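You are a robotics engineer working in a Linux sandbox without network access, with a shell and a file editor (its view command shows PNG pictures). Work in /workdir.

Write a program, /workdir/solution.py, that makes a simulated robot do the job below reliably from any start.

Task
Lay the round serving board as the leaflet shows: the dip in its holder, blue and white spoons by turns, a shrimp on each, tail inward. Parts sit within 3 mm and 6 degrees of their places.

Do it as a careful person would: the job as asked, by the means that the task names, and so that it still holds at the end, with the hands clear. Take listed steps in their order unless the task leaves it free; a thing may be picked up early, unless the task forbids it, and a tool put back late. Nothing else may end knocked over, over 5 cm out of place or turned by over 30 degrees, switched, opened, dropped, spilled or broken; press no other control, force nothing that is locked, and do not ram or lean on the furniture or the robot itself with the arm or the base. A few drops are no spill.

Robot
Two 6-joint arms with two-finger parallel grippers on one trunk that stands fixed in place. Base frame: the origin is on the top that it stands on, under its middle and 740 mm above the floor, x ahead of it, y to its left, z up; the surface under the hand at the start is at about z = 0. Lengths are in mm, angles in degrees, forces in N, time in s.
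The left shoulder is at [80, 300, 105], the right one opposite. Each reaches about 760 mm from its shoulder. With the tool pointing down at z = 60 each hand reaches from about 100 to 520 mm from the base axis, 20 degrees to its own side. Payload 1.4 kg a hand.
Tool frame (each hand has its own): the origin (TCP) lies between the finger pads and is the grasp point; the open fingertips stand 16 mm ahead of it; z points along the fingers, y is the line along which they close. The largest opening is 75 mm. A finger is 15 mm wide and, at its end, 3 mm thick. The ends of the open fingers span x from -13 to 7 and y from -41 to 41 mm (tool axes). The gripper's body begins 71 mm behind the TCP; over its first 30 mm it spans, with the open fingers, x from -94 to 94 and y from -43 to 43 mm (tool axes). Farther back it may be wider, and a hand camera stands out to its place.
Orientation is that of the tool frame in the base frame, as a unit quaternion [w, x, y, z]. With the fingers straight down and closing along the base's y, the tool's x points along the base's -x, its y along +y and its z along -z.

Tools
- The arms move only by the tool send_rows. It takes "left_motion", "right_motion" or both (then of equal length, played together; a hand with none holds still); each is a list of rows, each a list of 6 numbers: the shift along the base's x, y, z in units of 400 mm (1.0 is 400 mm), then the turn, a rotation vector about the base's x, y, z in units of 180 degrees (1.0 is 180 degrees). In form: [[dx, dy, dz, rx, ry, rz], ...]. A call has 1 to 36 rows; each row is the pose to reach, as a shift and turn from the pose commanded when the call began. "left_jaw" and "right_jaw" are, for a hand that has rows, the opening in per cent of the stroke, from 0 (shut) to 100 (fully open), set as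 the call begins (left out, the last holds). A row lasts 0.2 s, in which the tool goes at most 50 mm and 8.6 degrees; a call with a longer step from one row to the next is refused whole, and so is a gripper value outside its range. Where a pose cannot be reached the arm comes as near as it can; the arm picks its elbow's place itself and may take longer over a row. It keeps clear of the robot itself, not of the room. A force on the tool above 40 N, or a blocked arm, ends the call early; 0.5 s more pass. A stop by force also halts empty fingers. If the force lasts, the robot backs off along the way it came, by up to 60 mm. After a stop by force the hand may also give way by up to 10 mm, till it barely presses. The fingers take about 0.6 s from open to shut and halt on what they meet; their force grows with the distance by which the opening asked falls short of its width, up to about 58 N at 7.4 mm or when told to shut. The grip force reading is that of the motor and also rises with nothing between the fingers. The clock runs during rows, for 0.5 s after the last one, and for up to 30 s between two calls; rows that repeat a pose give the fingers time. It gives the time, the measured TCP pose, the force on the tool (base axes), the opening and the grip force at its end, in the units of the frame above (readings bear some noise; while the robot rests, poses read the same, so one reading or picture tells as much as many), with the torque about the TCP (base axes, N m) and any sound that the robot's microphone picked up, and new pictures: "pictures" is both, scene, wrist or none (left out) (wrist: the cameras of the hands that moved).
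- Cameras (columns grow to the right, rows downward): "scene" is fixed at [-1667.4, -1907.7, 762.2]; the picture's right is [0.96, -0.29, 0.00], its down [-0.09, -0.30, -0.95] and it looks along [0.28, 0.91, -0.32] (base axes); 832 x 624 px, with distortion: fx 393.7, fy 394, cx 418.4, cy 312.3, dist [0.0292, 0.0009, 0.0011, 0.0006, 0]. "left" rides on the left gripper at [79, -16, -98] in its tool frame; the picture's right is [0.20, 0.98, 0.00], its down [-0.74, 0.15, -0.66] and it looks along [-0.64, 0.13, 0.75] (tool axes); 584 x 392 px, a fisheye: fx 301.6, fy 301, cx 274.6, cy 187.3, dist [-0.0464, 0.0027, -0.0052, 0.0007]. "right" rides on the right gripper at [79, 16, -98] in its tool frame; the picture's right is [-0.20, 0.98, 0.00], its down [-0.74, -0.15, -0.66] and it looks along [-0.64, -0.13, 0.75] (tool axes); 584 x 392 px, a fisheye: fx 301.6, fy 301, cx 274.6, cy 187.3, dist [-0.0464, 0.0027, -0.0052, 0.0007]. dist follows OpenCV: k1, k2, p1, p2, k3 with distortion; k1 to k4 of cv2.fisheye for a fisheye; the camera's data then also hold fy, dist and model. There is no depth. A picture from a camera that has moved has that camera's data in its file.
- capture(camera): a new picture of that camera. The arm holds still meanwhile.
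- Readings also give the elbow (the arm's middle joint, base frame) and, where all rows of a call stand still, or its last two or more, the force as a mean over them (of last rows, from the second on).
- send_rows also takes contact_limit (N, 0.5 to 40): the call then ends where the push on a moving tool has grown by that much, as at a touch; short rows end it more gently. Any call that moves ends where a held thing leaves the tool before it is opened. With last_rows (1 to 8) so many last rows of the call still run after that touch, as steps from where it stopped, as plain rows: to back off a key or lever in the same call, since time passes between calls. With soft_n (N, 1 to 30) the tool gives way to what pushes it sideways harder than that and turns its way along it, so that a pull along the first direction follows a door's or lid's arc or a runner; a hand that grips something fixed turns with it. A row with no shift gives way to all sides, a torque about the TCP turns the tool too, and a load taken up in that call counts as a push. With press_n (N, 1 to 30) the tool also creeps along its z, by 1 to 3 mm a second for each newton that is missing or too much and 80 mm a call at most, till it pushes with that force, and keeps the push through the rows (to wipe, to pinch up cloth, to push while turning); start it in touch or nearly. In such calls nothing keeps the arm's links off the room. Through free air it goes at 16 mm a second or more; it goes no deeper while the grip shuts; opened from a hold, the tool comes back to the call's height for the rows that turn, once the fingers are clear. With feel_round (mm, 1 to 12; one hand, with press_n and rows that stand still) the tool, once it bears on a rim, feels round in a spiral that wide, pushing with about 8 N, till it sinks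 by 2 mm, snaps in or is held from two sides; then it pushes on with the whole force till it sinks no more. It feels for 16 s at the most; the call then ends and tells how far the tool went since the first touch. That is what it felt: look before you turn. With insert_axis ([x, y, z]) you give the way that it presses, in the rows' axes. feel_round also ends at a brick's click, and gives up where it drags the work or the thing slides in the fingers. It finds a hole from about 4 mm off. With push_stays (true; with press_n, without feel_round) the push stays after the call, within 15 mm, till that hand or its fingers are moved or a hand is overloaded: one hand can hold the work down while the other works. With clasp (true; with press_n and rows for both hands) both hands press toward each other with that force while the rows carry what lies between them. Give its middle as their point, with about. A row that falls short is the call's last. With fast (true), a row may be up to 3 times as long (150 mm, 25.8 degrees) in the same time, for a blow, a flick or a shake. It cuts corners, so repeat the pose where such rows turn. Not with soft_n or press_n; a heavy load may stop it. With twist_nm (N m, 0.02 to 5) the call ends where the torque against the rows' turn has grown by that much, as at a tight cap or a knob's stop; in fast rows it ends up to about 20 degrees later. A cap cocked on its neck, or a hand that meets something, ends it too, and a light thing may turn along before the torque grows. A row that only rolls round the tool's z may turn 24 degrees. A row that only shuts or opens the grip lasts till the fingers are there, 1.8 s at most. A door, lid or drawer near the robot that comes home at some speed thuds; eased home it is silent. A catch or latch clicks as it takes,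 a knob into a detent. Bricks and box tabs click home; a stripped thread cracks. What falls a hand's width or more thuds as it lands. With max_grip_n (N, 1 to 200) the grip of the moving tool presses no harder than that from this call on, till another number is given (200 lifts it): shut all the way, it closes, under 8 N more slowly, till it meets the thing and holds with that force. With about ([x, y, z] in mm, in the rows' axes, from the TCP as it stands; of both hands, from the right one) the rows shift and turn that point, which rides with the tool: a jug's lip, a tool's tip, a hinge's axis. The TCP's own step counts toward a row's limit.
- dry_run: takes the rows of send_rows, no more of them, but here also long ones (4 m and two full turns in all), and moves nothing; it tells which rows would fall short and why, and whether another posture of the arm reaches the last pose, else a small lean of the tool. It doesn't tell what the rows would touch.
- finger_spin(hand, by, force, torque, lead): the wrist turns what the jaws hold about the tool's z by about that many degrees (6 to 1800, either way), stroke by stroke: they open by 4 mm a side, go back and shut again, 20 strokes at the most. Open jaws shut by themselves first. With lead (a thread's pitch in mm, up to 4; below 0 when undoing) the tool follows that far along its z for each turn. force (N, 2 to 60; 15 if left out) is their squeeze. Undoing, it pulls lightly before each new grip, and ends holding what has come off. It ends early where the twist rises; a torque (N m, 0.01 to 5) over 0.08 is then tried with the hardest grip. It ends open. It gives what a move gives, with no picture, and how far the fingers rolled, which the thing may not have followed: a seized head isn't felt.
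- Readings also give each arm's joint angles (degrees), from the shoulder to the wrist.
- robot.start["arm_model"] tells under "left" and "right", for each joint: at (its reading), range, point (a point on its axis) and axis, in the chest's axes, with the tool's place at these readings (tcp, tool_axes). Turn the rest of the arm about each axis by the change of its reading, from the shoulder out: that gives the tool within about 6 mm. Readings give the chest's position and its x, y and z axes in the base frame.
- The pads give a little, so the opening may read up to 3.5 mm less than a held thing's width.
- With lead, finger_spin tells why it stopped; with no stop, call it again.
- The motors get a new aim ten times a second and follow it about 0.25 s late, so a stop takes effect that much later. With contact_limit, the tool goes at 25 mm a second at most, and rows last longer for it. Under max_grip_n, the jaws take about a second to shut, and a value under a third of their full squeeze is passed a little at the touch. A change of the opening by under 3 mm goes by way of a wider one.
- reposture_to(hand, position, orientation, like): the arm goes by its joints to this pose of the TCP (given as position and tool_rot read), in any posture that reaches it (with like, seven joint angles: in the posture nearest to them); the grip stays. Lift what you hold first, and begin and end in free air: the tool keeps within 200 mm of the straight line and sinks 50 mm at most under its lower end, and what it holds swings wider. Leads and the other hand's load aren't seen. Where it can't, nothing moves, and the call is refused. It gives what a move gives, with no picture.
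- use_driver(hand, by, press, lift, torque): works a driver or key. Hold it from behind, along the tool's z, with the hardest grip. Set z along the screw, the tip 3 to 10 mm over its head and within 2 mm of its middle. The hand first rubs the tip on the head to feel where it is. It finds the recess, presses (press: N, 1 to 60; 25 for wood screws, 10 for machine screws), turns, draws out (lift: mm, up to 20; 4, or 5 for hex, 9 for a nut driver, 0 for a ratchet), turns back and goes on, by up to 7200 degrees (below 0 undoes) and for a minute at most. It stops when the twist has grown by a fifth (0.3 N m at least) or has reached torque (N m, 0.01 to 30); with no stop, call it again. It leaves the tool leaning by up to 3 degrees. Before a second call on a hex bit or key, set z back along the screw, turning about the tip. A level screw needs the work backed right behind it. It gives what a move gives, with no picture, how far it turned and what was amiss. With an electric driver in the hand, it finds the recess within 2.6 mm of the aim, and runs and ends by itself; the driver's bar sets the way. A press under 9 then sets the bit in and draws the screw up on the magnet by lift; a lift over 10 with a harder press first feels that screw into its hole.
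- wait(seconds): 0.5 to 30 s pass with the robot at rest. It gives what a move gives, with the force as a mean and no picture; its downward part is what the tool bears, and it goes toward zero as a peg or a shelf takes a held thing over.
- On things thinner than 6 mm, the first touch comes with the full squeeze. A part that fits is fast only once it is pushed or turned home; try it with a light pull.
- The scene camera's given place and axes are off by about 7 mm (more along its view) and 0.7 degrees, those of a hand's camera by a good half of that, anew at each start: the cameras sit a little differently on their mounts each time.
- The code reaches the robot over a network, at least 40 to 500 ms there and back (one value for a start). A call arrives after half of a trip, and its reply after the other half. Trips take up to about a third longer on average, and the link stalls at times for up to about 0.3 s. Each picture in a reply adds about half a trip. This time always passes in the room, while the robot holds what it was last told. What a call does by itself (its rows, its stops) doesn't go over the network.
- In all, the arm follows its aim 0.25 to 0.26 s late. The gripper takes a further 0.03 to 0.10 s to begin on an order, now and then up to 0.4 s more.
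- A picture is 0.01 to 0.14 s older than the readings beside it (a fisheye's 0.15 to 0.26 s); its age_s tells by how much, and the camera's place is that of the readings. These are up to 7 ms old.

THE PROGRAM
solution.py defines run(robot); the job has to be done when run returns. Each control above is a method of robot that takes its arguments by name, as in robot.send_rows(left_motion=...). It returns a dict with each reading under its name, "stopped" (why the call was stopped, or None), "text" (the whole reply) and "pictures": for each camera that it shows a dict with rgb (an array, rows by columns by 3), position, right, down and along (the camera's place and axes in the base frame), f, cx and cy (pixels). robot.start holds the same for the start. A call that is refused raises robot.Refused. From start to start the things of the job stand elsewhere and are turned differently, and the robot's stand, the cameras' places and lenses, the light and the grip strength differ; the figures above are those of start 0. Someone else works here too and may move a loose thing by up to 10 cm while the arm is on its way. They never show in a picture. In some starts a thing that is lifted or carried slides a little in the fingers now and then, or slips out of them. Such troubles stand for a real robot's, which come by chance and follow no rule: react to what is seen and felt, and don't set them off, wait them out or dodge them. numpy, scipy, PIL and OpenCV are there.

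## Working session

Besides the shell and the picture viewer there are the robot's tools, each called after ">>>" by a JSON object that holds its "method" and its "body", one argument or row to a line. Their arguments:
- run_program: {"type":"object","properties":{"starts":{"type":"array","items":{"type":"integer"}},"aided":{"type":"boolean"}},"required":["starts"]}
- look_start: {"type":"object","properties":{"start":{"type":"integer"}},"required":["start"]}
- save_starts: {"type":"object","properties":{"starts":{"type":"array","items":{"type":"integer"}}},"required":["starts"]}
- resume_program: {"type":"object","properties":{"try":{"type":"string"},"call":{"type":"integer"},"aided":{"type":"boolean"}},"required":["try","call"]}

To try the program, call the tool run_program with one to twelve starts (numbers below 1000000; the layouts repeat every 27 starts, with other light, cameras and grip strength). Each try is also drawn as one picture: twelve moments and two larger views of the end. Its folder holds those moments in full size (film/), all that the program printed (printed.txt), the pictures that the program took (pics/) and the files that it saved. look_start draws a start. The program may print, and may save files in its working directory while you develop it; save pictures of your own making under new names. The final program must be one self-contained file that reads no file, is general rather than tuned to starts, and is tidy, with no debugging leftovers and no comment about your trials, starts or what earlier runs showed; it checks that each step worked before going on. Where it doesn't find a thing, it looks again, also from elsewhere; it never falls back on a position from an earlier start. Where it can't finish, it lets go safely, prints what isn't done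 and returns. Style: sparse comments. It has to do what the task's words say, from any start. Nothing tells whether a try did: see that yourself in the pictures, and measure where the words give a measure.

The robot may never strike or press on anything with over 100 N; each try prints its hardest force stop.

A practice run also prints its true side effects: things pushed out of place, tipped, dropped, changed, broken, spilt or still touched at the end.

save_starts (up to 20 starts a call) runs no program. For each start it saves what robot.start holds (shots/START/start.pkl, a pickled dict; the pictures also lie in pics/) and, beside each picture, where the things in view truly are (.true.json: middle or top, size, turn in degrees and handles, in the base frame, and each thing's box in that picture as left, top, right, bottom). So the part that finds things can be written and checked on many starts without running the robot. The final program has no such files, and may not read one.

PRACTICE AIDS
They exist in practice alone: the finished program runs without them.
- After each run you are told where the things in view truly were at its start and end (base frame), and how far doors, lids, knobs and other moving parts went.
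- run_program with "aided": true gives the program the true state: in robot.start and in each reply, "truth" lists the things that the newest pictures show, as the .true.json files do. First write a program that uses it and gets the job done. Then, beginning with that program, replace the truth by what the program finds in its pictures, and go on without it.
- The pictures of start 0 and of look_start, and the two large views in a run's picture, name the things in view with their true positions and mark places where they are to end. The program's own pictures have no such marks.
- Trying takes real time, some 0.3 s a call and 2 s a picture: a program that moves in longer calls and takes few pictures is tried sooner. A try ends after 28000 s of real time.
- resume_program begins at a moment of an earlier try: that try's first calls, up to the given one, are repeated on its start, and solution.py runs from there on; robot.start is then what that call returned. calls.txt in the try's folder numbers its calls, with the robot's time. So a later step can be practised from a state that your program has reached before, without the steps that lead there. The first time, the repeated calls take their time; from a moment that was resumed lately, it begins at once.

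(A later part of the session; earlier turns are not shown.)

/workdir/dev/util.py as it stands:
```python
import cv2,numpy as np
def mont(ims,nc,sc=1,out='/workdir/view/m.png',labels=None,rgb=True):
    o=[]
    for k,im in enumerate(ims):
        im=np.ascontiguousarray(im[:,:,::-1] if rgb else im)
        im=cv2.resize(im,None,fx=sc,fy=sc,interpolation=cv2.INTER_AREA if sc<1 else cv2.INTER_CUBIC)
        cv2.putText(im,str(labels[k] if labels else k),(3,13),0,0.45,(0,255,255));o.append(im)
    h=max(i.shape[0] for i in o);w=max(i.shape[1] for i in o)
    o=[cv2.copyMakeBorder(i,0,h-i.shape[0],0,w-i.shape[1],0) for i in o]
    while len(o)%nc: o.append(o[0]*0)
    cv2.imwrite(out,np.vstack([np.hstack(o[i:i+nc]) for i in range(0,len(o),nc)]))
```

```bash
cd /workdir; cat src/10_geometry.py src/20_kinematics.py src/30_arm.py src/40_shapes.py; cat dev/build.sh; ls dev
```

```text
"""Lays the round serving board: holder, dip, blue spoons, white spoons, shrimps.

The arms first look over the table and calibrate themselves on what they see. Each part is then
found by its outline, carried level, measured in the fingers, set down and checked.
Lengths are in mm, angles in degrees; a pose is a 4 x 4 matrix.
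"""
import contextlib
import copy
import functools
import itertools

import cv2
import numpy as np
from scipy.ndimage import gaussian_filter1d
from scipy.optimize import least_squares, linear_sum_assignment
from scipy.spatial import ConvexHull, cKDTree
from scipy.spatial.transform import Rotation

norm = np.linalg.norm
inv = np.linalg.inv
RANDOM = np.random.default_rng(0)


class Trouble(Exception):
    """A step did not work out."""


# Geometry

def turn(axis, angle):
    a = np.radians(angle)
    i, j = (axis + 1) % 3, (axis + 2) % 3
    pose = np.tile(np.eye(4), np.shape(a) + (1, 1))
    pose[..., i, i] = pose[..., j, j] = np.cos(a)
    pose[..., j, i] = np.sin(a)
    pose[..., i, j] = -np.sin(a)
    return pose


def shift(x=0.0, y=0.0, z=0.0):
    pose = np.tile(np.eye(4), np.broadcast(x, y, z).shape + (1, 1))
    pose[..., 0, 3], pose[..., 1, 3], pose[..., 2, 3] = x, y, z
    return pose


def frame(rotation, position):
    pose = shift(*position)
    pose[:3, :3] = rotation.as_matrix()
    return pose


def apply(pose, points):
    return np.asarray(points) @ np.swapaxes(pose[..., :3, :3], -1, -2) + pose[..., None, :3, 3]


def nudge(pose, step):
    """The pose shifted by step[:3] and turned about its own origin by step[3:], in outer axes."""
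    moved = pose.copy()
    moved[:3, :3] = cv2.Rodrigues(np.radians(np.asarray(step[3:], float)))[0] @ pose[:3, :3]
    moved[:3, 3] += step[:3]
    return moved


def between(a, b):
    """The step that nudges pose a to pose b."""
    spin = Rotation.from_matrix(b[:3, :3] @ a[:3, :3].T).as_rotvec(degrees=True)
    return np.r_[b[:3, 3] - a[:3, 3], spin]


def wrap(angle, period=360):
    return (angle + period / 2) % period - period / 2


def bearing(y, x):
    return np.degrees(np.arctan2(y, x))


def yaw_of(pose):
    return bearing(pose[..., 1, 0], pose[..., 0, 0])


def tilt_of(pose):
    return np.degrees(np.arccos(np.clip(pose[..., 2, 2], -1, 1)))


def level(pose, height):
    return shift(*pose[:2, 3], height) @ turn(2, yaw_of(pose))


def unit(v):
    return v / (norm(v, axis=-1, keepdims=True) + 1e-12)


def apart(a, b):
    return norm(a[:2, 3] - b[:2, 3])


# Kinematics, in the frame of an arm's foot at shoulder height

UPPER, FORE, FORE_RISE, WRIST, CRANK, HAND = 264.0, 245.0, 60.0, 74.0, 44.0, 166.3
JOINT_MIN = np.array([-148, -88, -88, -88, -88, -118.0])
JOINT_MAX = np.array([148, 118, 85, 88, 88, 118.0])
DOWN = turn(1, 180)
STROKE = 75.0


def links(q):
    """Poses of upper arm, forearm, wrist and tool."""
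    q = np.moveaxis(np.asarray(q, float), -1, 0)
    upper = turn(2, q[0]) @ shift(20) @ turn(1, q[1])
    fore = upper @ shift(z=UPPER) @ turn(1, q[2])
    wrist = fore @ shift(FORE, 0, FORE_RISE) @ turn(1, q[3])
    roll = wrist @ shift(WRIST) @ turn(2, q[4]) @ turn(0, q[5])
    return upper, fore, wrist, roll @ (shift(HAND, 0, -CRANK) @ turn(1, 90))


def wrist_centre(tool):
    return tool[..., :3, 3] - CRANK * tool[..., :3, 0] - HAND * tool[..., :3, 2]


def joints_for(tool):
    """Joint angles for tool poses, NaN beyond reach."""
    w = wrist_centre(tool)
    swing = bearing(w[..., 1], w[..., 0])
    m = turn(2, -swing) @ tool @ turn(1, -90)
    pitch = np.arctan2(-m[..., 2, 0], m[..., 0, 0])
    r = np.hypot(w[..., 0], w[..., 1]) - 20 - WRIST * np.cos(pitch)
    z = w[..., 2] + WRIST * np.sin(pitch)
    fore, span = np.hypot(FORE, FORE_RISE), np.hypot(r, z)
    with np.errstate(invalid="ignore"):
        lean = np.arccos((UPPER**2 + span**2 - fore**2) / (2 * UPPER * span))
        bend = np.arccos((span**2 - UPPER**2 - fore**2) / (2 * UPPER * fore))
    shoulder = bearing(r, z) - np.degrees(lean)
    elbow = np.degrees(bend) - bearing(FORE, FORE_RISE)
    side = np.degrees(np.arcsin(np.clip(m[..., 1, 0], -1, 1)))
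    roll = bearing(-m[..., 1, 2], m[..., 1, 1])
    return np.stack([swing, shoulder, elbow, np.degrees(pitch) - shoulder - elbow, side, roll], -1)


def joint_room(q):
    """Degrees left to the nearest joint stop or to a stretched elbow."""
    room = np.minimum(q - JOINT_MIN, JOINT_MAX - q).min(-1)
    return np.nan_to_num(np.minimum(room, q[..., 2] + 66), nan=-90)


def to_polar(tool):
    """Wrist bearing and radius, tool height, tool yaw against the arm, tool pitch and roll."""
    w = wrist_centre(tool)
    swing = bearing(w[1], w[0])
    yaw, pitch, roll = Rotation.from_matrix((tool @ DOWN)[:3, :3]).as_euler("ZYX", degrees=True)
    return np.array([swing, np.hypot(w[0], w[1]), tool[2, 3], wrap(yaw - swing), pitch, roll])


def from_polar(polar):
    swing, radius, height, yaw, pitch, roll = np.moveaxis(polar, -1, 0)
    tool = turn(2, swing + yaw) @ turn(1, pitch) @ turn(0, roll) @ DOWN
    w = wrist_centre(tool)
    a = np.radians(swing)
    return shift(radius * np.cos(a) - w[..., 0], radius * np.sin(a) - w[..., 1], height) @ tool


def beads(a, b, count):
    """Balls (x, y, z, radius) strung from a to b."""
    return np.linspace(a, b, count)


UPPER_BALLS = beads((0, 0, 0, 38), (0, 0, UPPER, 36), 12)
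FORE_BALLS = np.vstack([[(25, 0, 30, 42)], beads((60, 0, 60, 36), (FORE, 0, 60, 34), 7)])
WRIST_BALLS = np.array([(37, 0, 0, 33), (40, 0, 40, 26), (74, 0, 45, 31), (74, 0, 72, 33)])


def hand_balls(opening, sign):
    finger = np.vstack([
        beads((-5, 1.3, 10.5, 2.5), (4, 1.3, 10.5, 2.5), 3),
        beads((-12, 2, 3, 3), (4, 2, 3, 3), 4),
        beads((-22, 3.5, -9, 4), (3, 3.5, -9, 4), 4),
        beads((-32, 6, -23, 6), (1, 6, -23, 6), 4),
        beads((-48, 10, -40, 9), (-1, 10, -40, 9), 4),
        beads((-87, 14, -63, 12), (-3, 14, -63, 12), 6)]) + (0, opening / 2, 0, 0)
    side = np.vstack([finger, beads((-80, 30, -82, 15), (-8, 30, -82, 15), 4)])
    return np.vstack([side, side * (1, -1, 1, 1),
                      beads((-44, 0, -105, 32), (-44, 0, -HAND, 32), 3),
                      beads((0, 0, -125, 9), (60, -12 * sign, -116, 9), 4),
                      [(87, -17 * sign, -108, 21)]])


# One arm: its readings, its calibration and its moves

# Calibration: joint zeros (6), camera mount (6), foot shift (3), foot tilt (2) and the lens
# (focal length, its excess in y, centre (2), distortion).
CAL_MEAN = np.array([.2, .5, -.1, 0, 0, 0, 0, 0, 0, -.1, -.1, .1, 0, 0, -2.4, .1, -.85, -.45, -.3, .85, -.4, 0])
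CAL_SPREAD = np.array([.5, .4, .45, 2.4, 2, 2.4, .3, .3, .3, .2, .2, .2, 9, 3, 2.6, .25, .4, .5, .2, .6, .6, .002])
TIP = shift(0, .3, 1.3)
BACKLASH = np.array([.15, .02, 0, .03, .07, .06])
FRICTION = np.array([.28, .55, .52, .42, .45, .37])
REST = np.array([0, -25, 22, 83, 0, 0.0])


class Arm:
    def __init__(self, robot, side):
        self.robot, self.side = robot, side
        self.sign = s = 1 if side == "left" else -1
        self.foot = shift(60, 300 * s, 105)
        axes = [[.2034 * s, -.7385, -.6428], [.9791, .1534 * s, .1334 * s], [0, -.6565, .7543]]
        self.mount = frame(Rotation.from_matrix(axes), (78.5, -16.3 * s, -99.8))
        self.grey = np.full(3, 80, np.float32)
        self.cal = CAL_MEAN.copy()
        self.play, self.trim, self.drag = np.zeros((3, 6))
        self.q = None
        self.read(robot.start)
        self.aim = self.q.copy()

    def read(self, reply, path=()):
        s, side = self.sign, self.side
        a = reply[side + "_joint angles"]
        direct = np.array([-s * a[0], a[1], a[3] - 90, a[4], s * (a[5] - 90), -s * a[6]])
        probe = links(direct + np.vstack([np.zeros(6), .1 * np.eye(6)]))[3][:, :3, 3]
        slope = (probe[1:] - probe[0]) / .1
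        miss = reply[side + "_position"] - self.foot[:3, 3] - probe[0]
        q = direct + np.linalg.solve(slope @ slope.T + 12 * np.eye(6), slope @ miss)
        if self.q is not None:
            link = self.q + self.play
            for row in path:
                passed = np.clip(link, row - BACKLASH, row + BACKLASH)
                link = np.where(abs(row - q) > 1.2, passed, link)
            self.play = np.clip(link - q, -BACKLASH, BACKLASH)
        self.q = q
        self.opening = reply[side + "_gripper_width"]

    def base(self, cal=None):
        cal = self.cal if cal is None else cal
        return nudge(self.foot, np.r_[cal[12:17], 0])

    def camera_mount(self, cal=None):
        return nudge(np.eye(4), (self.cal if cal is None else cal)[6:12]) @ self.mount

    def bias(self, q, cal=None):
        """True minus read joint angles: zero offsets and droop."""
        bias = np.zeros(np.shape(q)) + (self.cal if cal is None else cal)[:6]
        pitch = np.radians(q[..., 1:4].sum(-1))
        bias[..., 1] += .24 * np.sin(np.radians(q[..., 1]))
        bias[..., 3] += .6 * np.cos(pitch)
        bias[..., 4] -= .36 * np.sin(np.radians(q[..., 4])) * np.sin(pitch)
        return bias

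    def tool(self, q=None, cal=None):
        """The true pose of the tool at these (or the present) readings."""
        q = self.q + self.play if q is None else q
        return self.base(cal) @ links(q + self.bias(q, cal))[3] @ TIP

    def solve(self, tool):
        q = joints_for(inv(self.base()) @ tool @ inv(TIP))
        return q - self.bias(q - self.cal[:6])

    def balls(self, q, opening):
        """Centres and radii of the balls that cover upper arm, forearm, wrist and hand."""
        groups = UPPER_BALLS, FORE_BALLS, WRIST_BALLS, hand_balls(opening, self.sign)
        poses = [self.base() @ link for link in links(q + self.bias(q))]
        poses[3] = poses[3] @ TIP
        return [(apply(pose, group[:, :3]), group[:, 3]) for pose, group in zip(poses, groups)]

    def rows(self, path):
        poses = links(np.vstack([self.aim, path]))[3]
        return [(between(poses[0], pose) / np.repeat([400, 180], 3)).tolist() for pose in poses[1:]]

    def friction(self):
        return FRICTION + np.eye(6)[1] * .6 * np.sin(np.radians(max(self.q[1], -20)))

    def glide(self, *tools):
        """Goes straight from pose to pose, each joint's aim ahead of it by its friction."""
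        legs = zip([self.tool(self.q), *tools], tools)
        path = self.solve(np.array([nudge(a, k / 11 * between(a, b)) for a, b in legs for k in range(1, 12)]))
        if joint_room(path).min() < -1.5:
            raise Trouble(f"the {self.side} arm is too short")
        rows = paced(np.vstack([self.q, path]), .35)
        ahead = rows + self.friction() * np.clip((rows - np.vstack([self.q, rows[:-1]])) / .1, -1, 1)
        self.trim, self.drag = np.zeros((2, 6))
        drive({self: np.clip([*ahead, ahead[-1], rows[-1]], JOINT_MIN, JOINT_MAX)})

    def correct(self, held, miss):
        """Nudges the frame held, chiefly by the wrist. What a joint falls short adds to its next aim."""
        poses = self.tool(self.q + .1 * np.eye(7, 6, -1)) @ held
        slope = np.stack([between(poses[0], pose) for pose in poses[1:]], 1) / .1
        scale, ease = np.array([.3, .3, .5, .9, .9, .5]), np.array([.15, .5, .2, .7, .7, 1.5])
        gain = slope * ease / scale[:, None]
        step = ease * np.linalg.solve(gain.T @ gain + np.eye(6), gain.T @ (miss / scale))
        step /= max(1, abs(step).max() / 2.5)
        wish, sense = self.q + step, step / (abs(step) + .12)
        drive({self: np.clip([wish + self.trim + sense * (self.friction() + self.drag)] * 3, JOINT_MIN, JOINT_MAX)})
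        self.trim = np.clip(self.trim + .35 * (wish - self.q), -.8, .8)
        self.drag = np.clip(self.drag + .4 * sense * (wish - self.q), -.3, .3)

    def set_jaws(self, opening, **options):
        drive({self: [self.aim] * 2}, opening, **options)


def paced(path, pace=1.0):
    """Rows along a dense joint path, short enough for the robot, and eased at both ends."""
    tool, step, swing = links(path)[3], 42 * pace, 7.8 * pace
    cosine = (np.einsum("nij,nij->n", tool[1:, :3, :3], tool[:-1, :3, :3]) - 1) / 2
    cost = np.max([norm(np.diff(tool[:, :3, 3], axis=0), axis=1) / step,
                   np.degrees(np.arccos(np.clip(cosine, -1, 1))) / swing,
                   abs(np.diff(path, axis=0)).max(1) / (1.3 * swing)], 0)
    run = np.r_[0, np.cumsum(cost + 1e-9)]
    total = run[-1]
    marks = [total]
    if total > .8:
        marks = np.r_[np.linspace(.4, total - .3, int(np.ceil(total - .7)) + 1), total]
    return np.stack([np.interp(marks, run, joint) for joint in path.T], 1)


def drive(paths, opening=None, **options):
    """Sends joint paths ({arm: rows}) and returns the last reply. Raises Trouble on a stop."""
    count = max(len(path) for path in paths.values())
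    pictures = options.pop("pictures", "none")
    for begin in range(0, count, 36):
        index = np.arange(begin, min(begin + 36, count))
        parts = {arm: np.asarray(path)[np.minimum(index, len(path) - 1)]
                 for arm, path in paths.items()}
        for arm, part in parts.items():
            options[arm.side + "_motion"] = arm.rows(part)
            if opening is not None and begin == 0:
                options[arm.side + "_jaw"] = float(np.clip(100 * opening / STROKE, 0, 100))
            else:
                options.pop(arm.side + "_jaw", None)
        reply = arm.robot.send_rows(pictures=pictures if begin + 36 >= count else "none", **options)
        for arm, part in parts.items():
            arm.read(reply, () if reply["stopped"] else part)
            arm.aim = arm.q.copy() if reply["stopped"] else part[-1].copy()
        if reply["stopped"]:
            raise Trouble(reply["stopped"])
    return reply


# The things: convex pieces, each with the colour that it shows at its outline

BOARD_RADIUS, BOARD_TOP, SEAT_RING, SEAT_FLOOR = 135.0, 23.0, 98.0, 17.0


def ring(a, b, z, count=36):
    t = np.linspace(0, 2 * np.pi, count, endpoint=False)
    return np.stack([a * np.cos(t), b * np.sin(t), np.full(count, z)], 1)


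def lathe(profile, stretch=1.0, count=36):
    return np.vstack([ring(stretch * r, r, z, count) for r, z in profile])


def roll_shape(sections):
    return np.vstack([ring(r, .93 * r, x, 20)[:, [2, 0, 1]] + (0, 0, z) for x, r, z in sections])


def corners(xs, ys, zs):
    return np.array(list(itertools.product(xs, ys, zs)), float)


def spoon_shape(colour):
    bowl = np.vstack([ring(*size) for size in (
        (33, 21.9, 19.5), (33.2, 22, 18.3), (31.1, 20.2, 10.8), (27.6, 17.5, 6.8), (22, 13.2, 0))])
    handle = [corners([x], [-y, y], [z - 2.1, z]) for x, y, z in (
        (31, 7.7, 17.7), (42, 6.9, 24.9), (52, 6.7, 30.3), (62, 7.3, 33),
        (72, 8.2, 34), (81, 8.2, 32.9), (84.8, 3.2, 33.2))]
    return [(colour, bowl)] + [(colour, np.vstack(pair)) for pair in zip(handle, handle[1:])]


def shrimp_shape():
    body = roll_shape([(-22, 11.1, 0), (-16, 13.5, 0), (16, 13.3, 0), (22, 10.8, 0)])
    neck = roll_shape([(-21, 7.9, -.4), (-35, 3.5, 6.9)])
    fin = np.array([(x, y, 6.7 - .49 * (x + 35) + z) for z in (-.8, .8) for x, y in (
        (-34, 0), (-35, 3.1), (-41, 7.8), (-46.1, 8.9), (-49.2, 6), (-47.7, 0))])
    return [("crust", body), ("flesh", neck), ("red", fin), ("red", fin * (1, -1, 1))]


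def finger_shape(opening):
    cuts = [np.vstack([corners([x0], [y, y0], [z]), corners([x1], [y, y1], [z])])
            for z, x0, x1, y, y0, y1 in (
                (13.05, -3.8, 3.8, 0, 2, 2), (12.05, -7.1, 6.3, 0, 2.6, 2.6),
                (-13.15, -28.7, 5.6, .7, 6.7, 7.4), (-55.15, -66.3, 6, 3.5, 22, 24.5),
                (-72, -100, 7, 3.5, 24, 27))]
    return [("black", (np.vstack(piece) + (0, opening / 2, 0)) * (1, side, 1))
            for side in (-1, 1) for piece in (cuts[:3], cuts[2:])]


def rim(a, b, z, poses=np.eye(4)):
    """Points on the edge of a hollow, and directions along it."""
    along = ring(-b, -a, 0) @ turn(2, 90)[:3, :3] @ np.swapaxes(poses[..., :3, :3], -1, -2)
    return np.c_[apply(poses, ring(a, b, z)).reshape(-1, 3), along.reshape(-1, 3)]


RIMS = {
    "board": ("wood", np.vstack([rim(23.5, 23.5, BOARD_TOP),
                                 rim(23.35, 14.5, BOARD_TOP, turn(2, 60 * np.arange(6)) @ shift(SEAT_RING))])),
    "holder": ("lip", rim(25.5, 25.5, 27.8)),
    "dip": ("white", rim(21.65, 21.65, 41)),
}
SHAPES = {
    "board": [("wood", lathe([(134.7, BOARD_TOP - 1.15), (134.7, 0)], count=120))],
    "leaflet": [("white", np.vstack([corners([-6, 190], [-220, 220], [0]), corners([184], [-220, 220], [265])]))],
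    "holder": [("copper", lathe([(28.7, 27.8), (28.1, 7)])), ("copper", lathe([(21, 7), (21, .8)]))],
    "dip": [("white", lathe([(24.3, 41), (24.1, 1.4)]))],
    "blue spoon": spoon_shape("blue"),
    "white spoon": spoon_shape("white"),
    "shrimp": shrimp_shape(),
}
PARTS = {"holder": 1, "dip": 1, "blue spoon": 3, "white spoon": 3, "shrimp": 6}
REST_HEIGHT = {"shrimp": 13.5}
ROUND = ("holder", "dip")


@functools.cache
def skin(kind):
    """Points that cover a thing's surface."""
    step = {"board": 7.0, "leaflet": 12.0}.get(kind, 4.0)
    cover = []
    for _, points in SHAPES[kind]:
        grid = corners(*(np.arange(lo, hi + step, step) for lo, hi in zip(points.min(0), points.max(0))))
        faces = ConvexHull(points).equations
        depth = grid @ faces[:, :3].T + faces[:, 3]
        near = abs(depth.max(1)) <= step / 2
        cover += [points, (grid - depth.max(1)[:, None] * faces[depth.argmax(1), :3])[near]]
    return np.vstack(cover)


class Thing:
    def __init__(self, kind, pose, shape=None):
        self.kind, self.pose = kind, pose
        self.shape = shape or SHAPES[kind]
        self.points = np.vstack([points for _, points in self.shape])
        self.hidden_below = BOARD_TOP - 3 if kind == "board" else -np.inf
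        self.seat, self.riders = None, []

    def move(self, pose):
        for rider in self.riders:
            rider.pose = pose @ inv(self.pose) @ rider.pose
        self.pose = pose

    @property
    def middle(self):
        return apply(self.pose, [(self.points.min(0) + self.points.max(0)) / 2])[0]


cd /workdir && cat src/[1-8]0*.py dev/notes.py dev/rec.py > solution.py && python -m py_compile solution.py && rm -rf __pycache__
b1.py
b2.pkl
b2.py
b3.pkl
b3.py
b4.py
b5.py
b6.py
b7.py
b8.py
base.py
build.sh
c1.py
c2.py
c3.py
close.pkl
col.pkl
d1.py
d2.py
d3.py
ed.py
ex1.py
ex10.py
ex11.py
ex2.py
ex3.py
ex4.py
ex5.py
ex6.py
ex7.py
ex8.py
ex9.py
f1.py
f2.py
fake.py
g1.py
g2.py
g3.py
g_012_start39.pkl
g_012_start40.pkl
g_012_start46.pkl
g_012_start53.pkl
g_014_start3.pkl
g_014_start6.pkl
g_015_start0.pkl
g_015_start10.pkl
g_015_start31.pkl
g_015_start38.pkl
h1.py
h2.py
h3.py
h4.py
j1.py
j10.py
j2.py
j3.py
j4.py
j5.py
j6.py
j7.py
j8.py
j9.py
k1.py
k2.py
kin.py
l1.py
l2.py
l3.py
layouts.py
leaf.py
lg.py
m1.py
mont.py
notes.py
nt.sh
p1.py
pv.py
r1.py
rec.py
s1.py
s2.py
s3.py
s39.pkl
s4.py
s40.pkl
s46.pkl
s5.py
s53.pkl
s6.py
s7.py
s8.py
sv.py
sy.pkl
t1.py
tr.py
util.py
v1.py
v2.py
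v3.py
v4.py
v5.py
```

```bash
cd /workdir; cat dev/notes.py dev/rec.py dev/fake.py dev/ed.py dev/nt.sh; cat dev/d3.py; cat dev/pv.py; ls runs | tail -20; df -h . | tail -1
```

```text
np.set_printoptions(precision=1, suppress=True, linewidth=200)
_KIND={'board':'board','blue tasting':'blue spoon','white tasting':'white spoon','shrimp':'shrimp','holder':'holder','dip cup':'dip'}
_NF=None
def say(*a):
    global _NF
    _NF=_NF or open('notes.txt','w')
    print('[%d %.0fs]'%(_R.n,_R.last.get('time_s',0)),*[round(float(x),2) if isinstance(x,(float,np.floating)) else x for x in a],file=_NF,flush=True)
def versus(t,T=None):
    T=[x for x in (T or _R.last.get('truth') or []) if any(k in x['name'] and v==t.kind for k,v in _KIND.items())]
    if not T: return ''
    x=min(T,key=lambda x:norm(np.array(x['centre'])-t.middle))
    return 'est-true %s yaw %.1f tilt %.1f/%s z %s'%((t.middle-x['centre'])@turn(2,yaw_of(t.pose))[:3,:3],0 if t.kind in ROUND else wrap(yaw_of(t.pose)-x['yaw'],60 if t.kind=='board' else 360),tilt_of(t.pose),x['tilt'],x['foot_top_z'])
def relative(t,b):
    T=_R.last.get('truth') or [];B=[x for x in _R.seen if 'board' in x['name']][-1]
    T=[x for x in T if any(k in x['name'] and v==t.kind for k,v in _KIND.items())]
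    if not T: return ''
    dy=wrap(yaw_of(b.pose)-B['yaw'],60);m=apply(level(b.pose,0)@inv(b.pose),[t.pose[:3,3]+t.pose[:3,:3]@_OFF[t.kind]])[0]-b.pose[:3,3]*(1,1,0)+np.array(B['centre'])*(1,1,0)
    x=min(T,key=lambda x:norm(x['centre']-m))
    return '| err %s yaw %.1f true tilt %s z %s'%(m-x['centre'],0 if t.kind in ROUND else wrap(yaw_of(t.pose)-x['yaw']-dy),x['tilt'],x['foot_top_z'])
_OFF={'holder':(0,0,14),'dip':(0,0,20.5),'blue spoon':(25.7,0,17),'white spoon':(25.7,0,17),'shrimp':(-14,0,.5)}
def note(what,*a):
    if what=='survey':
        s,views=a;say('survey',len(views),'views',[(l.pose[:2,3],round(float(l.score),2)) for l in s.leaflets])
        for arm in s.arms: say(arm.side,arm.cal)
        for t in [s.board]+s.parts: say('  ',t.kind,t.pose[:3,3],yaw_of(t.pose),versus(t,_R.seen))
        _pk.dump([(x.cal,x.mount,x.grey) for x in s.arms],open('cal.pkl','wb'))
    elif what=='step':
        with open('steps.pkl','ab') as f: _pk.dump((_R.n,)+a,f)
    else: say(what,*[versus(x) if isinstance(x,Thing) else relative(*x) if isinstance(x,tuple) else x for x in a])


import pickle as _pk, time as _tm
class _Rec:
    def __init__(s, robot):
        s._r = robot; s.start = robot.start; s.Refused = robot.Refused; s.t0 = _tm.time(); s.n = s.np = 0
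        s.seen = []; s.last = robot.start; s.f = open('log.pkl', 'wb'); s.put('start', {}, robot.start)
    def put(s, name, kw, r):
        r = dict(r); s.seen += r.get('truth') or []
        if r.get('pictures'):
            s.np += len(r['pictures'])
            r['pictures'] = {c: {**p, 'rgb': cv2.imencode('.png', p['rgb'], [cv2.IMWRITE_PNG_COMPRESSION, 1])[1]} for c, p in r['pictures'].items()}
        _pk.dump((name, kw, r), s.f); s.f.flush()
    def __getattr__(s, name):
        def call(**kw):
            r = getattr(s._r, name)(**kw); s.n += 1; s.last = r; s.put(name, kw, r); return r
        return call
_run = run
def run(robot):
    global _R
    _R = _Rec(robot)
    try: _run(_R)
    finally: print('real %.0f s, cpu %.0f s, %d pics' % (_tm.time() - _R.t0, _tm.process_time(), _R.np))
from lg import *
G=source('[1-8]0*');globals().update(G)
import os,json,v2,traceback
v2.Thing=Thing
class Fake:
    class Refused(Exception): pass
    def __init__(s,start):
        s.start=start;s.q={};s.m={};s.w={'left':75,'right':75};s.t=0;s.n=0
    def send_rows(s,pictures='none',**k):
        r={'stopped':None,'pictures':s.start['pictures']};s.n+=1
        for side,sg in(('left',1),('right',-1)):
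            if side+'_motion' not in k: continue
            P=last=links(s.q[side])[3]
            for x in k[side+'_motion']:
                T=nudge(P,np.array(x)*np.repeat([400,180],3));d=between(last,T);last=T
                assert norm(d[:3])<50 and norm(d[3:])<8.6,d
                m=s.m.get(side,s.q[side]);A=joints_for(T)-m;f=FRICTION+np.eye(6)[1]*.6*np.sin(np.radians(max(m[1],-20)));s.m[side]=m+A-np.clip(A,-f,f)*.9
            s.t+=.5+.2*len(k[side+'_motion'])
            q=s.q[side]=joints_for(T);assert joint_room(q)>-3,q;q=s.m[side]
            if side+'_jaw' in k: s.w[side]=k[side+'_jaw']*.75 or WIDTH[s.job.kind]+8*s.job.askew
            r[side+'_joint angles']=[-sg*q[0],q[1],0,q[2]+90,q[3],sg*q[4]+90,-sg*q[5]];r[side+'_position']=T[:3,3]+[60,300*sg,105];r[side+'_gripper_width']=s.w[side]
        return r
def layout(s):
    T=json.load(open(glob.glob(f'/workdir/shots/{s}/pics/*left*.true.json')[0]))['things']
    if s<12: T=T+[t for n,k,r in load('011_start%d'%(27+s),False) for t in r['truth']]
    o=v2.truth_things(T);B=[t for t in o if t.kind=='board'][0];o.remove(B)
    lf=[t for t in T if 'leaf' in t['name'] and abs(t['centre'][1]-B.pose[1,3])<150]
    L=Thing('leaflet',shift(*lf[0]['centre'][:2])@turn(2,lf[0]['yaw']+90)@shift(-90) if lf else shift(510,B.pose[1,3]-30*(s==26)))
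    bare=np.ones(TABLE.shape[:2]);bare[TABLE[...,0]<40]=0
    d=cKDTree(np.vstack([apply(t.pose,skin(t.kind)) for t in o+[B,L]])[:,:2]).query(TABLE[...,:2],distance_upper_bound=10)[0];bare[d<8]=0
    for t in T:
        if 'tray' in t['name']:
            p=apply(inv(shift(*t['centre'])@turn(2,t['yaw'])),TABLE.reshape(-1,3)).reshape(TABLE.shape);bare[(abs(p[...,:2])<np.array(t['size'][:2])/2).all(-1)]=0
    return o,B,L,bare
class V:
    def __init__(s,arm): s.tool=arm.tool()
    def sights(s,*a): return []
    free=None
    def hide(s,*a): pass
    def update(s): pass
G['adjust']=lambda *a,**k:[];G['track']=lambda v,t,h,*a:t.move(h);G['agreement']=lambda *a:1
class J(Job):
    def survey(s): s.parts,s.board,L,s.bare=layout(s.no);s.leaflets=[L]
    def search(s,*a): pass
    def vacant(s,k): return Job.vacant(s,k) if any(p.seat is None for p in s.of(k)) else []
    def look(s,arm): drive({arm:[arm.aim]});return V(arm)
    def fetch(s,part,arm,grip,opening):
        s.kind=part.kind;s.askew=part.kind not in ROUND and abs(wrap(yaw_of(grip),180))>10;Job.fetch(s,part,arm,grip,opening)
if __name__=='__main__':
  for no in [int(x) for x in sys.argv[1:]]:
    r=Fake(pickle.load(open(f'/workdir/shots/{no}/start.pkl','rb')));j=r.job=J(r);j.no=no;out=[]
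    for a in j.arms: a.q=a.aim=r.q[a.side]=parked(a)
    def note(w,*a):
        if os.environ.get('V') and w in('  miss',' deliver'): print(w,*a)
        if w=='TROUBLE': out.append('!!'+a[0][-18:])
        if w==' deliver': out.append(j.load.kind[0]+j.arm.side[0].upper()+(str(a[0]) if a[0] is not None else str(a[1][:2].round())))
    G['note']=note;t=time.time()
    try: j.work()
    except Trouble: pass
    except Exception: traceback.print_exc(limit=-2)
    print(no,*out,'robot %.0f s, cpu %.0f'%(r.t,time.time()-t),flush=True)
import glob
def path(p): return glob.glob(f'/workdir/src/{p}*.py')[0] if isinstance(p,int) else p
def sub(p,a,b):
    p=path(p);s=open(p).read();assert s.count(a)==1,(p,a,s.count(a));open(p,'w').write(s.replace(a,b))
def span(p,a,b,new):
    p=path(p);s=open(p).read();assert s.count(a)==1,(p,a,s.count(a));i=s.index(a);j=s.index(b,i) if b else len(s);open(p,'w').write(s[:i]+new+s[j:])
awk -v a=$2 -v b=$3 '{n=substr($1,2)+0; if(n>=a&&n<=b)print}' /workdir/runs/$1/notes.txt | sed 's/  */ /g; s/\[ /[/g; s/ \]/]/g; s/ [0-9]*s\]/]/; s/-0\. /0 /g; s/ 0\. / 0 /g' | cut -c1-${4:-200}
from d1 import *
def setup(V,W,i,n=4):
    views=[V[k] for k in sorted(V) if 0<k<=i][-n:];T={}
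    for v in views:
        for t in v.truth:
            if kind_of(t): T[(t['name'],)+tuple(np.round(np.array(t['centre'])/1).astype(int))]=t
    T=[true_thing(t) for t in T.values()]
    for t in T: t.pose=W@t.pose;t.true=t.pose
    B=[t for t in T if t.kind=='board'][0]
    for t in T:
        if t.kind!='board' and apart(t.pose,B.pose)<135 and not any(r.kind==t.kind and apart(r.pose,t.pose)<5 for r in B.riders): B.riders.append(t)
    return views,B
if __name__=='__main__':
    run,i=sys.argv[1],int(sys.argv[2]);S,V,L=views_of(run,i,i-12);W=gauge_of(run,L)
    views,B=setup(V,W,i);adjust(views,{B:lying(B)},(8,4,2))
    s=adjust(views,{B:NEAR_BOARD}|{p:spread(p,1.5,.2,.2,4) for p in B.riders},(5,3,2))
    print([(round(x.share,2),round(x.quality,2)) for x in s if x.thing is B])
    mont([overlay(v,[B]+B.riders,3,1.3) for v in views],2,1)
from lg import *
ims=[];C={}
for a in sys.argv[3:]:
    run,idx=a.split(':');L=C[run]=C.get(run) or load(run,False)
    for i in idx.split(','):
        for p in L[int(i)][2]['pictures'].values():
            im=cv2.imdecode(p['rgb'],1);cv2.putText(im,a.split(':')[0]+':'+i,(5,385),0,.6,(255,255,0),1);ims.append(im)
mont(ims,int(sys.argv[1]),float(sys.argv[2]))
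016_start3
016_start7
016_start8
017_start0
017_start3
017_start7
017_start8
018_start0
018_start10
018_start3
019_start0
019_start10
019_start3
019_start7
020_start0
020_start12
020_start3
020_start5
020_start7
020_start8
/dev/vda        252G  5.3G   76G   7% /
```

```bash
cd /workdir; cat dev/lg.py dev/d1.py; grep -v "miss\|board\|locate" runs/020_start7/notes.txt | sed 's/  */ /g; s/\[ /[/g; s/ \]/]/g' | cut -c1-170 | awk 'NR>18' | grep -v gauge | head -120
```

```text
import pickle,cv2,numpy as np,glob,sys,time
sys.path.insert(0,'/workdir/dev')
from util import mont
np.set_printoptions(precision=2,suppress=True,linewidth=200)
def load(run,decode=True):
    L=[];f=open(f'/workdir/runs/{run}/log.pkl','rb')
    while True:
        try: n,k,r=pickle.load(f)
        except Exception: break
        if decode:
            for p in (r.get('pictures') or {}).values(): p['rgb']=cv2.imdecode(p['rgb'],1)
        L.append((n,k,r))
    return L
def source(pat='*'):
    g={}
    for f in sorted(glob.glob(f'/workdir/src/{pat}.py')): exec(compile(open(f).read(),f,'exec'),g)
    return g
"""dataset of held / locate / inspect views of a batch"""
from sv import *
import re
def cases(run):
    S,V,L=views_of(run);W=gauge_of(run,L);out=[];kind=None
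    for l in open(f'/workdir/runs/{run}/notes.txt'):
        m=re.match(r'\[(\d+) \d+s\] +(\w+) ?([a-z ]*)',l)
        if not m: continue
        i=int(m[1])
        if m[2]=='plan': kind=m[3].strip()
        if m[2] in('gauge','closed','locate','set') and i in V: out.append((m[2],kind,i))
        if m[2]=='inspect' and (not out or out[-1][2]!=i): out.append(('inspect',None,i))
    return S,V,W,out
if __name__=='__main__':
    ims=[]
    for a in sys.argv[1:]:
        run,idx=a.split(':');S,V,W,C=cases(run)
        for i in map(int,idx.split(',')):
            k=[c[1] for c in C if c[2]==i][0];t=nearest_true(V[i],k,W);ims.append(overlay(V[i],[t],4,1.5,1.5,t.middle))
    mont(ims,3,.7)
[46 120s] fetch right [-0. 0. 8.] [28.2 38.1 -11.5 61.5 -9.6 -106.5]
[58 167s] closed 56.5 0.84 [0.7 0.2 -0.2 -0.2 0.5 0.1] est-true [6.2 0.6 1.6] yaw 0.0 tilt 0.1/0 z [0.0, 28.0]
[60 170s] deliver 0 [272.8 -374.5 16.9] [-2.5 -4.4 40.1 56.2 -9.8 -80.4]
[76 197s] set 0.92 [-0.4 0.2 -0. -0. 0. -0.] | err [-0.4 0.2 -0.] yaw 0.0 true tilt 0 z [17.0, 45.0]
[84 214s] inspect holder 0 0.96 [0.2 -0.3 -0.5 -1.4 -1.1 0.] | err [-0. -0. -0.5] yaw 0.0 true tilt 0 z [17.0, 45.0]
[84 214s] plan dip [450.2 -618.2 0.] seat 0 [inf 1.2]
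[84 214s] fetch right [-0. 0. 8.] [-45.8 52.5 -41.4 77. 5. 104.7]
[92 231s] closed 47.5 0.24 [-1. 0.1 0.5 0.1 -0.1 0.1] est-true [-1.5 -3.5 1.8] yaw 0.0 tilt 0.1/0 z [0.0, 41.0]
[94 235s] deliver 0 [272.8 -374.5 28.] [-1.2 -11.2 38.8 62.3 -10.4 -94.2]
[117 277s] set 0.67 [0.3 -0.4 -0. 0.1 -0.1 -0.] | err [-0.7 -0.4 -0.5] yaw 0.0 true tilt 0 z [28.0, 69.0]
[125 294s] inspect holder 0 0.87 [0. 0. -2. -0.8 -0.7 0.] | err [-0.3 0.1 -2.] yaw 0.0 true tilt 0 z [17.0, 45.0]
[125 294s] inspect dip 0 0.78 [0.3 -0.5 -0.5 -0. -0.4 -0.] | err [-0.6 -0.3 -1.] yaw 0.0 true tilt 0 z [28.0, 69.0]
[125 294s] plan blue spoon [397.1 -174.8 0.] seat 0 [inf 2.]
[125 294s] fetch right [-0. 0. -0.] [26.1 28.1 2.9 59.4 -1.9 -59.2]
[127 303s] TROUBLE the blue spoon is not where it was
[132 317s] plan blue spoon [428.6 -248.1 0.] seat 0 [inf 2.]
[132 317s] fetch right [-0. 0. -0.] [13.8 30.7 -1. 60.7 -2. -59.8]
[140 333s] closed 42.8 0.89 [0.1 0.3 0.9 -0.4 0.1 -0.8] est-true [2.4 4.4 -0.2] yaw 0.2 tilt 0.3/0 z [0.0, 35.0]
[142 337s] deliver 0 [354.2 -320.4 17.] [0.7 16.7 15.4 58.6 -1.8 -33.1]
[152 354s] set 0.91 [0.8 0.3 -0. 0. 0. 0.3] | err [-1. 0.5 -0.] yaw 0.3 true tilt 0 z [17.0, 51.0]
[152 354s] plan blue spoon [202.8 -143.4 0.] seat 2 [inf 2.1]
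[152 354s] fetch right [180. 0. 8.] [41.3 9. 30.6 58.3 0.9 19.2]
[160 368s] closed 42.8 0.88 [-0.6 -0.3 0.4 -0.2 -0.2 -0.2] est-true [3.7 -2.8 -1.1] yaw 0.5 tilt 0.5/0 z [0.0, 34.0]
[162 372s] deliver 2 [184.8 -330.7 17.] [-16.6 -10.6 46. 63. -1.3 10.1]
[174 393s] set 0.93 [-0.6 0.3 -0. 0. 0. 0.2] | err [-1.2 -1.3 -0.] yaw 0.2 true tilt 0 z [17.0, 51.0]
[174 393s] plan blue spoon [297. -126.4 0.1] seat 4 [inf 1.9]
[174 393s] fetch right [-0. 0. -0.] [41.8 16.1 19.7 54.5 -1.7 -46.8]
[182 410s] closed 42.8 0.81 [-0.4 0.6 0.2 0. -0.3 -0.6] est-true [2.5 5.6 -0.5] yaw 0.2 tilt 0.1/0 z [0.0, 34.0]
[184 414s] deliver 4 [278.4 -472.3 17.] [-43.3 11.4 21.8 57.4 -2.6 43.]
[196 439s] set 0.86 [-0.3 0.5 -0.1 0.1 0. 0.] | err [1.1 0. -0.1] yaw 0.0 true tilt 0 z [17.0, 51.0]
[204 458s] inspect holder 0 0.88 [-0.2 0.3 -1.3 0. -0.3 -0.] | err [-0.4 0.1 -1.3] yaw 0.0 true tilt 0 z [17.0, 45.0]
[204 458s] inspect dip 0 0.82 [0.6 -0.9 -0.4 -0.7 -0.9 0.] | err [-0.4 -0.4 -0.9] yaw 0.0 true tilt 0 z [28.0, 69.0]
[204 458s] inspect blue spoon 0 0.95 [1.2 -0.9 -0.8 -1.9 1. -0.1] | err [-0.3 0.6 -1.2] yaw -0.2 true tilt 0 z [17.0, 51.0]
[204 458s] inspect blue spoon 2 0.96 [1. 0.1 -0.3 -0.2 0.6 0.3] | err [-1.8 -1.4 -0.5] yaw 0.3 true tilt 0 z [17.0, 51.0]
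[204 458s] inspect blue spoon 4 0.91 [-1. -1. 0.5 -1.8 1.6 0.1] | err [0.9 0. -0.3] yaw 0.0 true tilt 0 z [17.0, 51.0]
[204 458s] plan white spoon [286.3 18. 0.] seat 5 [inf 2.1]
[204 458s] fetch right [-0. 0. -0.] [57.6 37.8 -13.1 65.3 -1.6 -35.]
[216 480s] closed 42.8 0.77 [0.9 0.1 0.7 -0.7 -0.2 -0.5] est-true [3.2 6.8 0.1] yaw 0.0 tilt 0.1/0 z [0.0, 34.0]
[218 483s] deliver 5 [360.2 -418.1 17.] [-21.7 23.4 6.1 61.1 -1.9 4.8]
[230 506s] set 0.97 [-0.7 0.8 -0.2 0.1 0.1 -0.] | err [0. 0.6 -0.3] yaw -0.0 true tilt 0 z [17.0, 51.0]
[230 506s] plan white spoon [445.9 5.4 -0.] seat 1 [6.3 3.3]
[230 506s] fetch right [180. 0. -16.] [38.4 48.7 -32.1 57.8 -6.7 17.5]
[240 525s] closed 42.8 0.91 [-0.4 -0.2 0.5 0.1 0.3 0.8] est-true [3. -5.6 0.7] yaw 0.2 tilt 0.6/0 z [0.0, 34.0]
[242 529s] deliver 1 [266.7 -276.4 17.] [8.8 -9.3 41.9 59.8 -17.8 96.8]
[258 557s] set 0.94 [-1. 1. -0.2 0.1 0. -0.8] | err [-1.8 0.4 -0.1] yaw 0.2 true tilt 0 z [17.0, 51.0]
[258 557s] plan white spoon [206.4 128.3 0.] seat 3 [inf 2.6]
[258 557s] fetch right [180. 0. -8.] [68.8 45.7 -27.8 66.6 -7.7 49.5]
[266 573s] closed 42.8 0.96 [-0.4 -0.4 1.2 -0.2 0.2 -0.4] est-true [4.7 -4.5 0.2] yaw 0.5 tilt 0.3/0 z [0.0, 34.0]
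[268 577s] deliver 3 [190.8 -428.2 17.] [-37.3 -16.4 47.5 56.7 4.6 -70.5]
[286 610s] set 0.95 [-1.6 0.5 -0.2 -0.1 0.2 0.1] | err [-1.1 -1.2 -0.1] yaw 0.1 true tilt 0 z [17.0, 51.0]
[295 634s] inspect holder 0 0.9 [0.1 -0.5 -0.8 -1.3 -1.1 0.] | err [-0. -0.3 -0.8] yaw 0.0 true tilt 0 z [17.0, 45.0]
[295 634s] inspect dip 0 0.74 [0.8 -1.6 -0.6 -1.7 -1.6 0.] | err [-0.3 -0.7 -1.1] yaw 0.0 true tilt 0 z [28.0, 69.0]
[295 634s] inspect blue spoon 0 0.93 [1.5 -0.5 -1.1 -0.2 -0.1 0.3] | err [-0.3 0.6 -1.1] yaw 0.3 true tilt 0 z [17.0, 51.0]
[295 634s] inspect blue spoon 2 0.94 [0.8 0.4 -0.3 -0.8 1.3 0.2] | err [-2. -1.6 -0.9] yaw 0.1 true tilt 0 z [17.0, 51.0]
[295 634s] inspect blue spoon 4 0.9 [-0.5 -1. 0.5 -2.2 1.7 0.1] | err [0.9 -0.5 -0.3] yaw 0.1 true tilt 0 z [17.0, 51.0]
[295 634s] inspect white spoon 5 0.96 [-0.6 0.3 -1. 0.2 0.7 0.2] | err [0.3 0. -1.3] yaw 0.2 true tilt 0 z [17.0, 51.0]
[295 634s] inspect white spoon 1 0.93 [0.4 1.2 -0.2 0.3 0.7 -0.5] | err [-2.2 0. -0.5] yaw 0.5 true tilt 0 z [17.0, 51.0]
[295 634s] inspect white spoon 3 0.91 [1.2 -0.9 -1. -0. 0.1 0.1] | err [-0.8 -2. -1.1] yaw 0.1 true tilt 0 z [17.0, 51.0]
[295 634s] plan shrimp [36. -544.9 14.7] seat 3 [inf 1.2]
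[295 634s] fetch right [-0. 0. -0.] [-99.7 5.1 31.8 52.8 -3.2 31.4]
[303 650s] closed 26.0 0.85 [0.7 0.4 -0.1 0. -0.1 -0.4] est-true [0.5 0.1 -0.6] yaw 1.2 tilt 0.2/1 z [0.0, 30.0]
[305 654s] deliver 3 [190.8 -427.9 40.5] [-55.4 -19. 47.1 62.2 -2.9 91.3]
[321 680s] set 0.95 [0.2 -0.3 -0. 0. -0.1 -0.3] | err [-0.1 -0.3 -0.] yaw 0.7 true tilt 0 z [27.0, 56.0]
[321 680s] plan shrimp [284.7 -657.8 16.9] seat 4 [inf 1.4]
[321 680s] fetch right [-0. 0. -8.] [-58.5 36.8 -13.1 60. -7.8 36.9]
[331 697s] closed 25.5 0.77 [-0. 0.5 0.9 -0.3 0.3 -0.1] est-true [-2.2 0.2 0.4] yaw 1.4 tilt 0.4/1 z [4.0, 33.0]
[333 701s] deliver 4 [278.4 -471.8 40.5] [-39.6 4.5 26.4 53.6 -8.7 47.]
[343 718s] set 0.93 [-1.6 1.2 -0. 0. -0. 0.2] | err [0.3 0.4 0.] yaw 0.2 true tilt 0 z [27.0, 56.0]
[343 718s] plan shrimp [63.6 -705.4 14.] seat 0 [inf 1.4]
[343 718s] fetch right [-0. 0. -8.] [-89.3 32.3 -5.8 55.2 -4.5 10.]
[351 733s] closed 26.0 0.86 [0.2 0.6 0.6 0.1 0.2 -0.4] est-true [0.4 1.4 0.5] yaw 0.8 tilt 0.2/0 z [0.0, 29.0]
[353 737s] deliver 0 [354.6 -320.1 40.5] [-1.6 9.5 20.8 53.4 2.4 -34.7]
[365 760s] set 0.92 [-0.1 -1.3 -0. 0. 0. 0.4] | err [-2. 1. -0.] yaw 0.4 true tilt 0 z [27.0, 56.0]
[365 760s] plan shrimp [285.9 -754.7 16.6] seat 5 [inf 2.5]
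[365 760s] fetch right [-0. 0. -24.] [-61.4 42.3 -20.7 46.2 -13. 23.2]
[373 776s] closed 25.2 0.51 [0.9 0. -0.2 -0.3 0. -1.1] est-true [-1.3 2.2 1.7] yaw 0.2 tilt 0.0/0 z [4.0, 33.0]
[375 780s] deliver 5 [360.3 -417.9 40.5] [-20.3 0.8 32.1 33.4 -4.4 5.2]
[387 803s] set 0.91 [-2. 1.2 -0. 0. 0. -1.3] | err [-1.4 0.7 -0.] yaw 0.7 true tilt 0 z [27.0, 56.0]
[387 803s] plan shrimp [360.2 -708. 16.4] seat 1 [inf 2.3]
[387 803s] fetch right [180. 0. -16.] [-52.4 53.8 -42.5 67.2 -14.2 43.8]
[407 835s] closed 25.0 0.58 [3.3 -0.4 -0.6 0.8 -0.9 -0.9] est-true [1.5 -0.4 1.2] yaw 0.6 tilt 0.2/0 z [4.0, 33.0]
[409 839s] deliver 1 [267. -276.2 40.5] [9.4 -10.9 40.3 62. -19.2 95.8]
[421 863s] set 0.77 [-1.3 0.7 -0.1 0.1 0. 0.] | err [-1. 0.6 -0.1] yaw 1.0 true tilt 0 z [27.0, 56.0]
[421 863s] plan shrimp [244.5 -554.1 13.3] seat 2 [inf 3.5]
[421 863s] fetch right [180. -14. -8.] [-45.9 3.6 35.5 35. -3.9 -57.]
[431 883s] closed 24.8 0.6 [-0.2 -0.2 0.1 -0.1 -0.5 -1.3] est-true [-0. -2.2 -0.1] yaw 0.3 tilt 0.2/1 z [0.0, 30.0]
[433 887s] deliver 2 [185.1 -330.1 40.5] [2.1 -23.1 50.1 62.4 -18.7 26.7]
[445 910s] set 0.8 [-0.1 0.4 -0. 0. 0. 3.7] | err [-0.6 -0.7 -0.] yaw 0.7 true tilt 0 z [27.0, 56.0]
[453 931s] inspect holder 0 0.88 [-0.3 -0.5 -0.4 -2. -0.6 0.] | err [-0.3 -0.3 -0.4] yaw 0.0 true tilt 0 z [17.0, 45.0]
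[453 931s] inspect dip 0 0.92 [2. -1.3 -0.4 -1.5 -3.2 -0.] | err [0.1 -0.2 -0.9] yaw 0.0 true tilt 0 z [28.0, 69.0]
[453 931s] inspect blue spoon 0 0.86 [-1.1 -1.9 -2.2 -2.9 3.9 -1.7] | err [-0.5 0.2 -4.] yaw 0.2 true tilt 0 z [17.0, 51.0]
[453 931s] inspect blue spoon 2 0.93 [-0.2 0.3 -0. 1.6 1.5 3.8] | err [-1.3 -1.5 -0.7] yaw 0.8 true tilt 0 z [17.0, 51.0]
[453 931s] inspect blue spoon 4 0.85 [-0.7 0.4 0.5 -2.4 1.7 -5.1] | err [0.6 0.7 -0.3] yaw -0.1 true tilt 0 z [17.0, 51.0]
[453 931s] inspect white spoon 5 0.98 [-1.5 -0.1 -0.4 -0.2 0.8 -0.8] | err [0.1 0.4 -0.8] yaw 0.2 true tilt 0 z [17.0, 51.0]
[453 931s] inspect white spoon 1 0.9 [0.2 1.8 -0.4 -0.5 1.3 0.1] | err [-1.9 0. -1.] yaw 0.1 true tilt 0 z [17.0, 51.0]
[453 931s] inspect white spoon 3 0.93 [0.6 -1.3 -0.9 -1.3 0.6 0.1] | err [-0.6 -1.4 -1.1] yaw 0.1 true tilt 0 z [17.0, 51.0]
[453 931s] inspect shrimp 3 0.94 [-0.1 0.5 -1.1 0.2 1. 0.3] | err [0.1 -0.3 -0.9] yaw 1.3 true tilt 0 z [27.0, 56.0]
[453 931s] inspect shrimp 4 0.9 [1.4 -0.1 -0.1 -0.6 0.8 -4.5] | err [0.8 0.7 0.] yaw 1.5 true tilt 0 z [27.0, 56.0]
[453 931s] inspect shrimp 0 0.89 [-1.5 -1. 0.2 -1.2 1. 0.9] | err [-2.3 0.1 0.5] yaw 0.9 true tilt 0 z [27.0, 56.0]
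[453 931s] inspect shrimp 5 0.95 [-2.3 0. 0. 0.1 0.7 -1.4] | err [-0.9 1.5 0.2] yaw 0.6 true tilt 0 z [27.0, 56.0]
[453 931s] inspect shrimp 1 0.93 [-0. 2.1 0. -0.8 0.1 0.] | err [-1.8 -0.3 0.] yaw 1.0 true tilt 0 z [27.0, 56.0]
[453 931s] inspect shrimp 2 0.94 [0.4 -0.4 -0.1 0.5 1.1 3.3] | err [-0.8 -0.8 0.1] yaw 0.3 true tilt 0 z [27.0, 56.0]
[453 931s] plan blue spoon [278.3 -471.3 17.5] seat 4 [inf 2.8]
[453 931s] fetch right [-0. 0. -0.] [-43.2 13.1 19.7 60.4 -3.2 49.1]
[461 951s] closed 42.8 0.57 [1.5 0.5 0.1 0.5 -0. -0.] est-true [-2.9 -1.6 0.3] yaw -0.2 tilt 2.4/0 z [17.0, 51.0]
[463 954s] deliver 4 [278. -472. 17.] [-42.8 11. 22.2 57.5 -3.1 44.4]
[477 980s] set 0.73 [-0.1 -0.1 -0. 0.1 0. 0.2] | err [0.8 0.3 -0.1] yaw 0.2 true tilt 0 z [17.0, 51.0]
[485 997s] inspect holder 0 0.92 [-0.4 -0.1 -1.4 -1. -0.2 0.] | err [-0.4 -0.1 -1.4] yaw 0.0 true tilt 0 z [17.0, 45.0]
[485 997s] inspect dip 0 0.9 [3.4 -3.3 -1.8 -4.4 -5. 0.1] | err [1.3 -0.6 -2.4] yaw 0.0 true tilt 0 z [28.0, 69.0]
[485 997s] inspect blue spoon 0 0.77 [-1.5 -0.7 -1.9 0.8 4.9 -2.3] | err [-0.4 -0.3 -4.1] yaw -0.3 true tilt 0 z [17.0, 51.0]
[485 997s] inspect blue spoon 2 0.94 [-0.3 0.5 -0.5 1.5 1.5 4.] | err [-1.2 -1.6 -1.1] yaw 1.0 true tilt 0 z [17.0, 51.0]
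[485 997s] inspect white spoon 5 0.97 [-1.6 0.2 -0.1 -0.1 1. -0.7] | err [0.1 0.4 -0.5] yaw 0.3 true tilt 0 z [17.0, 51.0]
[485 997s] inspect white spoon 1 0.96 [-0.3 2.7 0.7 0.2 1.1 0.3] | err [-2.3 -0.6 0.2] yaw 0.3 true tilt 0 z [17.0, 51.0]
[485 997s] inspect white spoon 3 0.93 [0.4 -0.9 -0.6 -0.6 1.2 0.5] | err [-0.6 -1.5 -1.1] yaw 0.5 true tilt 0 z [17.0, 51.0]
[485 997s] inspect shrimp 3 0.94 [-0. 0.8 -1.5 -0.1 0.8 0.5] | err [-0. -0.4 -1.3] yaw 1.5 true tilt 0 z [27.0, 56.0]
[485 997s] inspect shrimp 4 0.92 [1.7 -1. 0.2 -0.9 0.6 0.6] | err [0.4 0.3 0.3] yaw 1.6 true tilt 0 z [27.0, 56.0]
[485 997s] inspect shrimp 0 0.87 [-0.9 -0.8 -0. 0.4 -0. 0.4] | err [-1.9 0.6 -0.] yaw 0.4 true tilt 0 z [27.0, 56.0]
[485 997s] inspect shrimp 5 0.89 [-2.3 0.3 0.1 -0.9 0.4 -1.1] | err [-0.9 1.4 0.2] yaw 0.9 true tilt 0 z [27.0, 56.0]
[485 997s] inspect shrimp 1 0.91 [-0.2 2.3 -0.4 -0.3 0.8 -0.5] | err [-1.8 -0.4 -0.2] yaw 0.5 true tilt 0 z [27.0, 56.0]
[485 997s] inspect shrimp 2 0.96 [0.6 -0.2 -0.9 0.7 2. 3.2] | err [-1. -0.8 -0.5] yaw 0.2 true tilt 0 z [27.0, 56.0]
```

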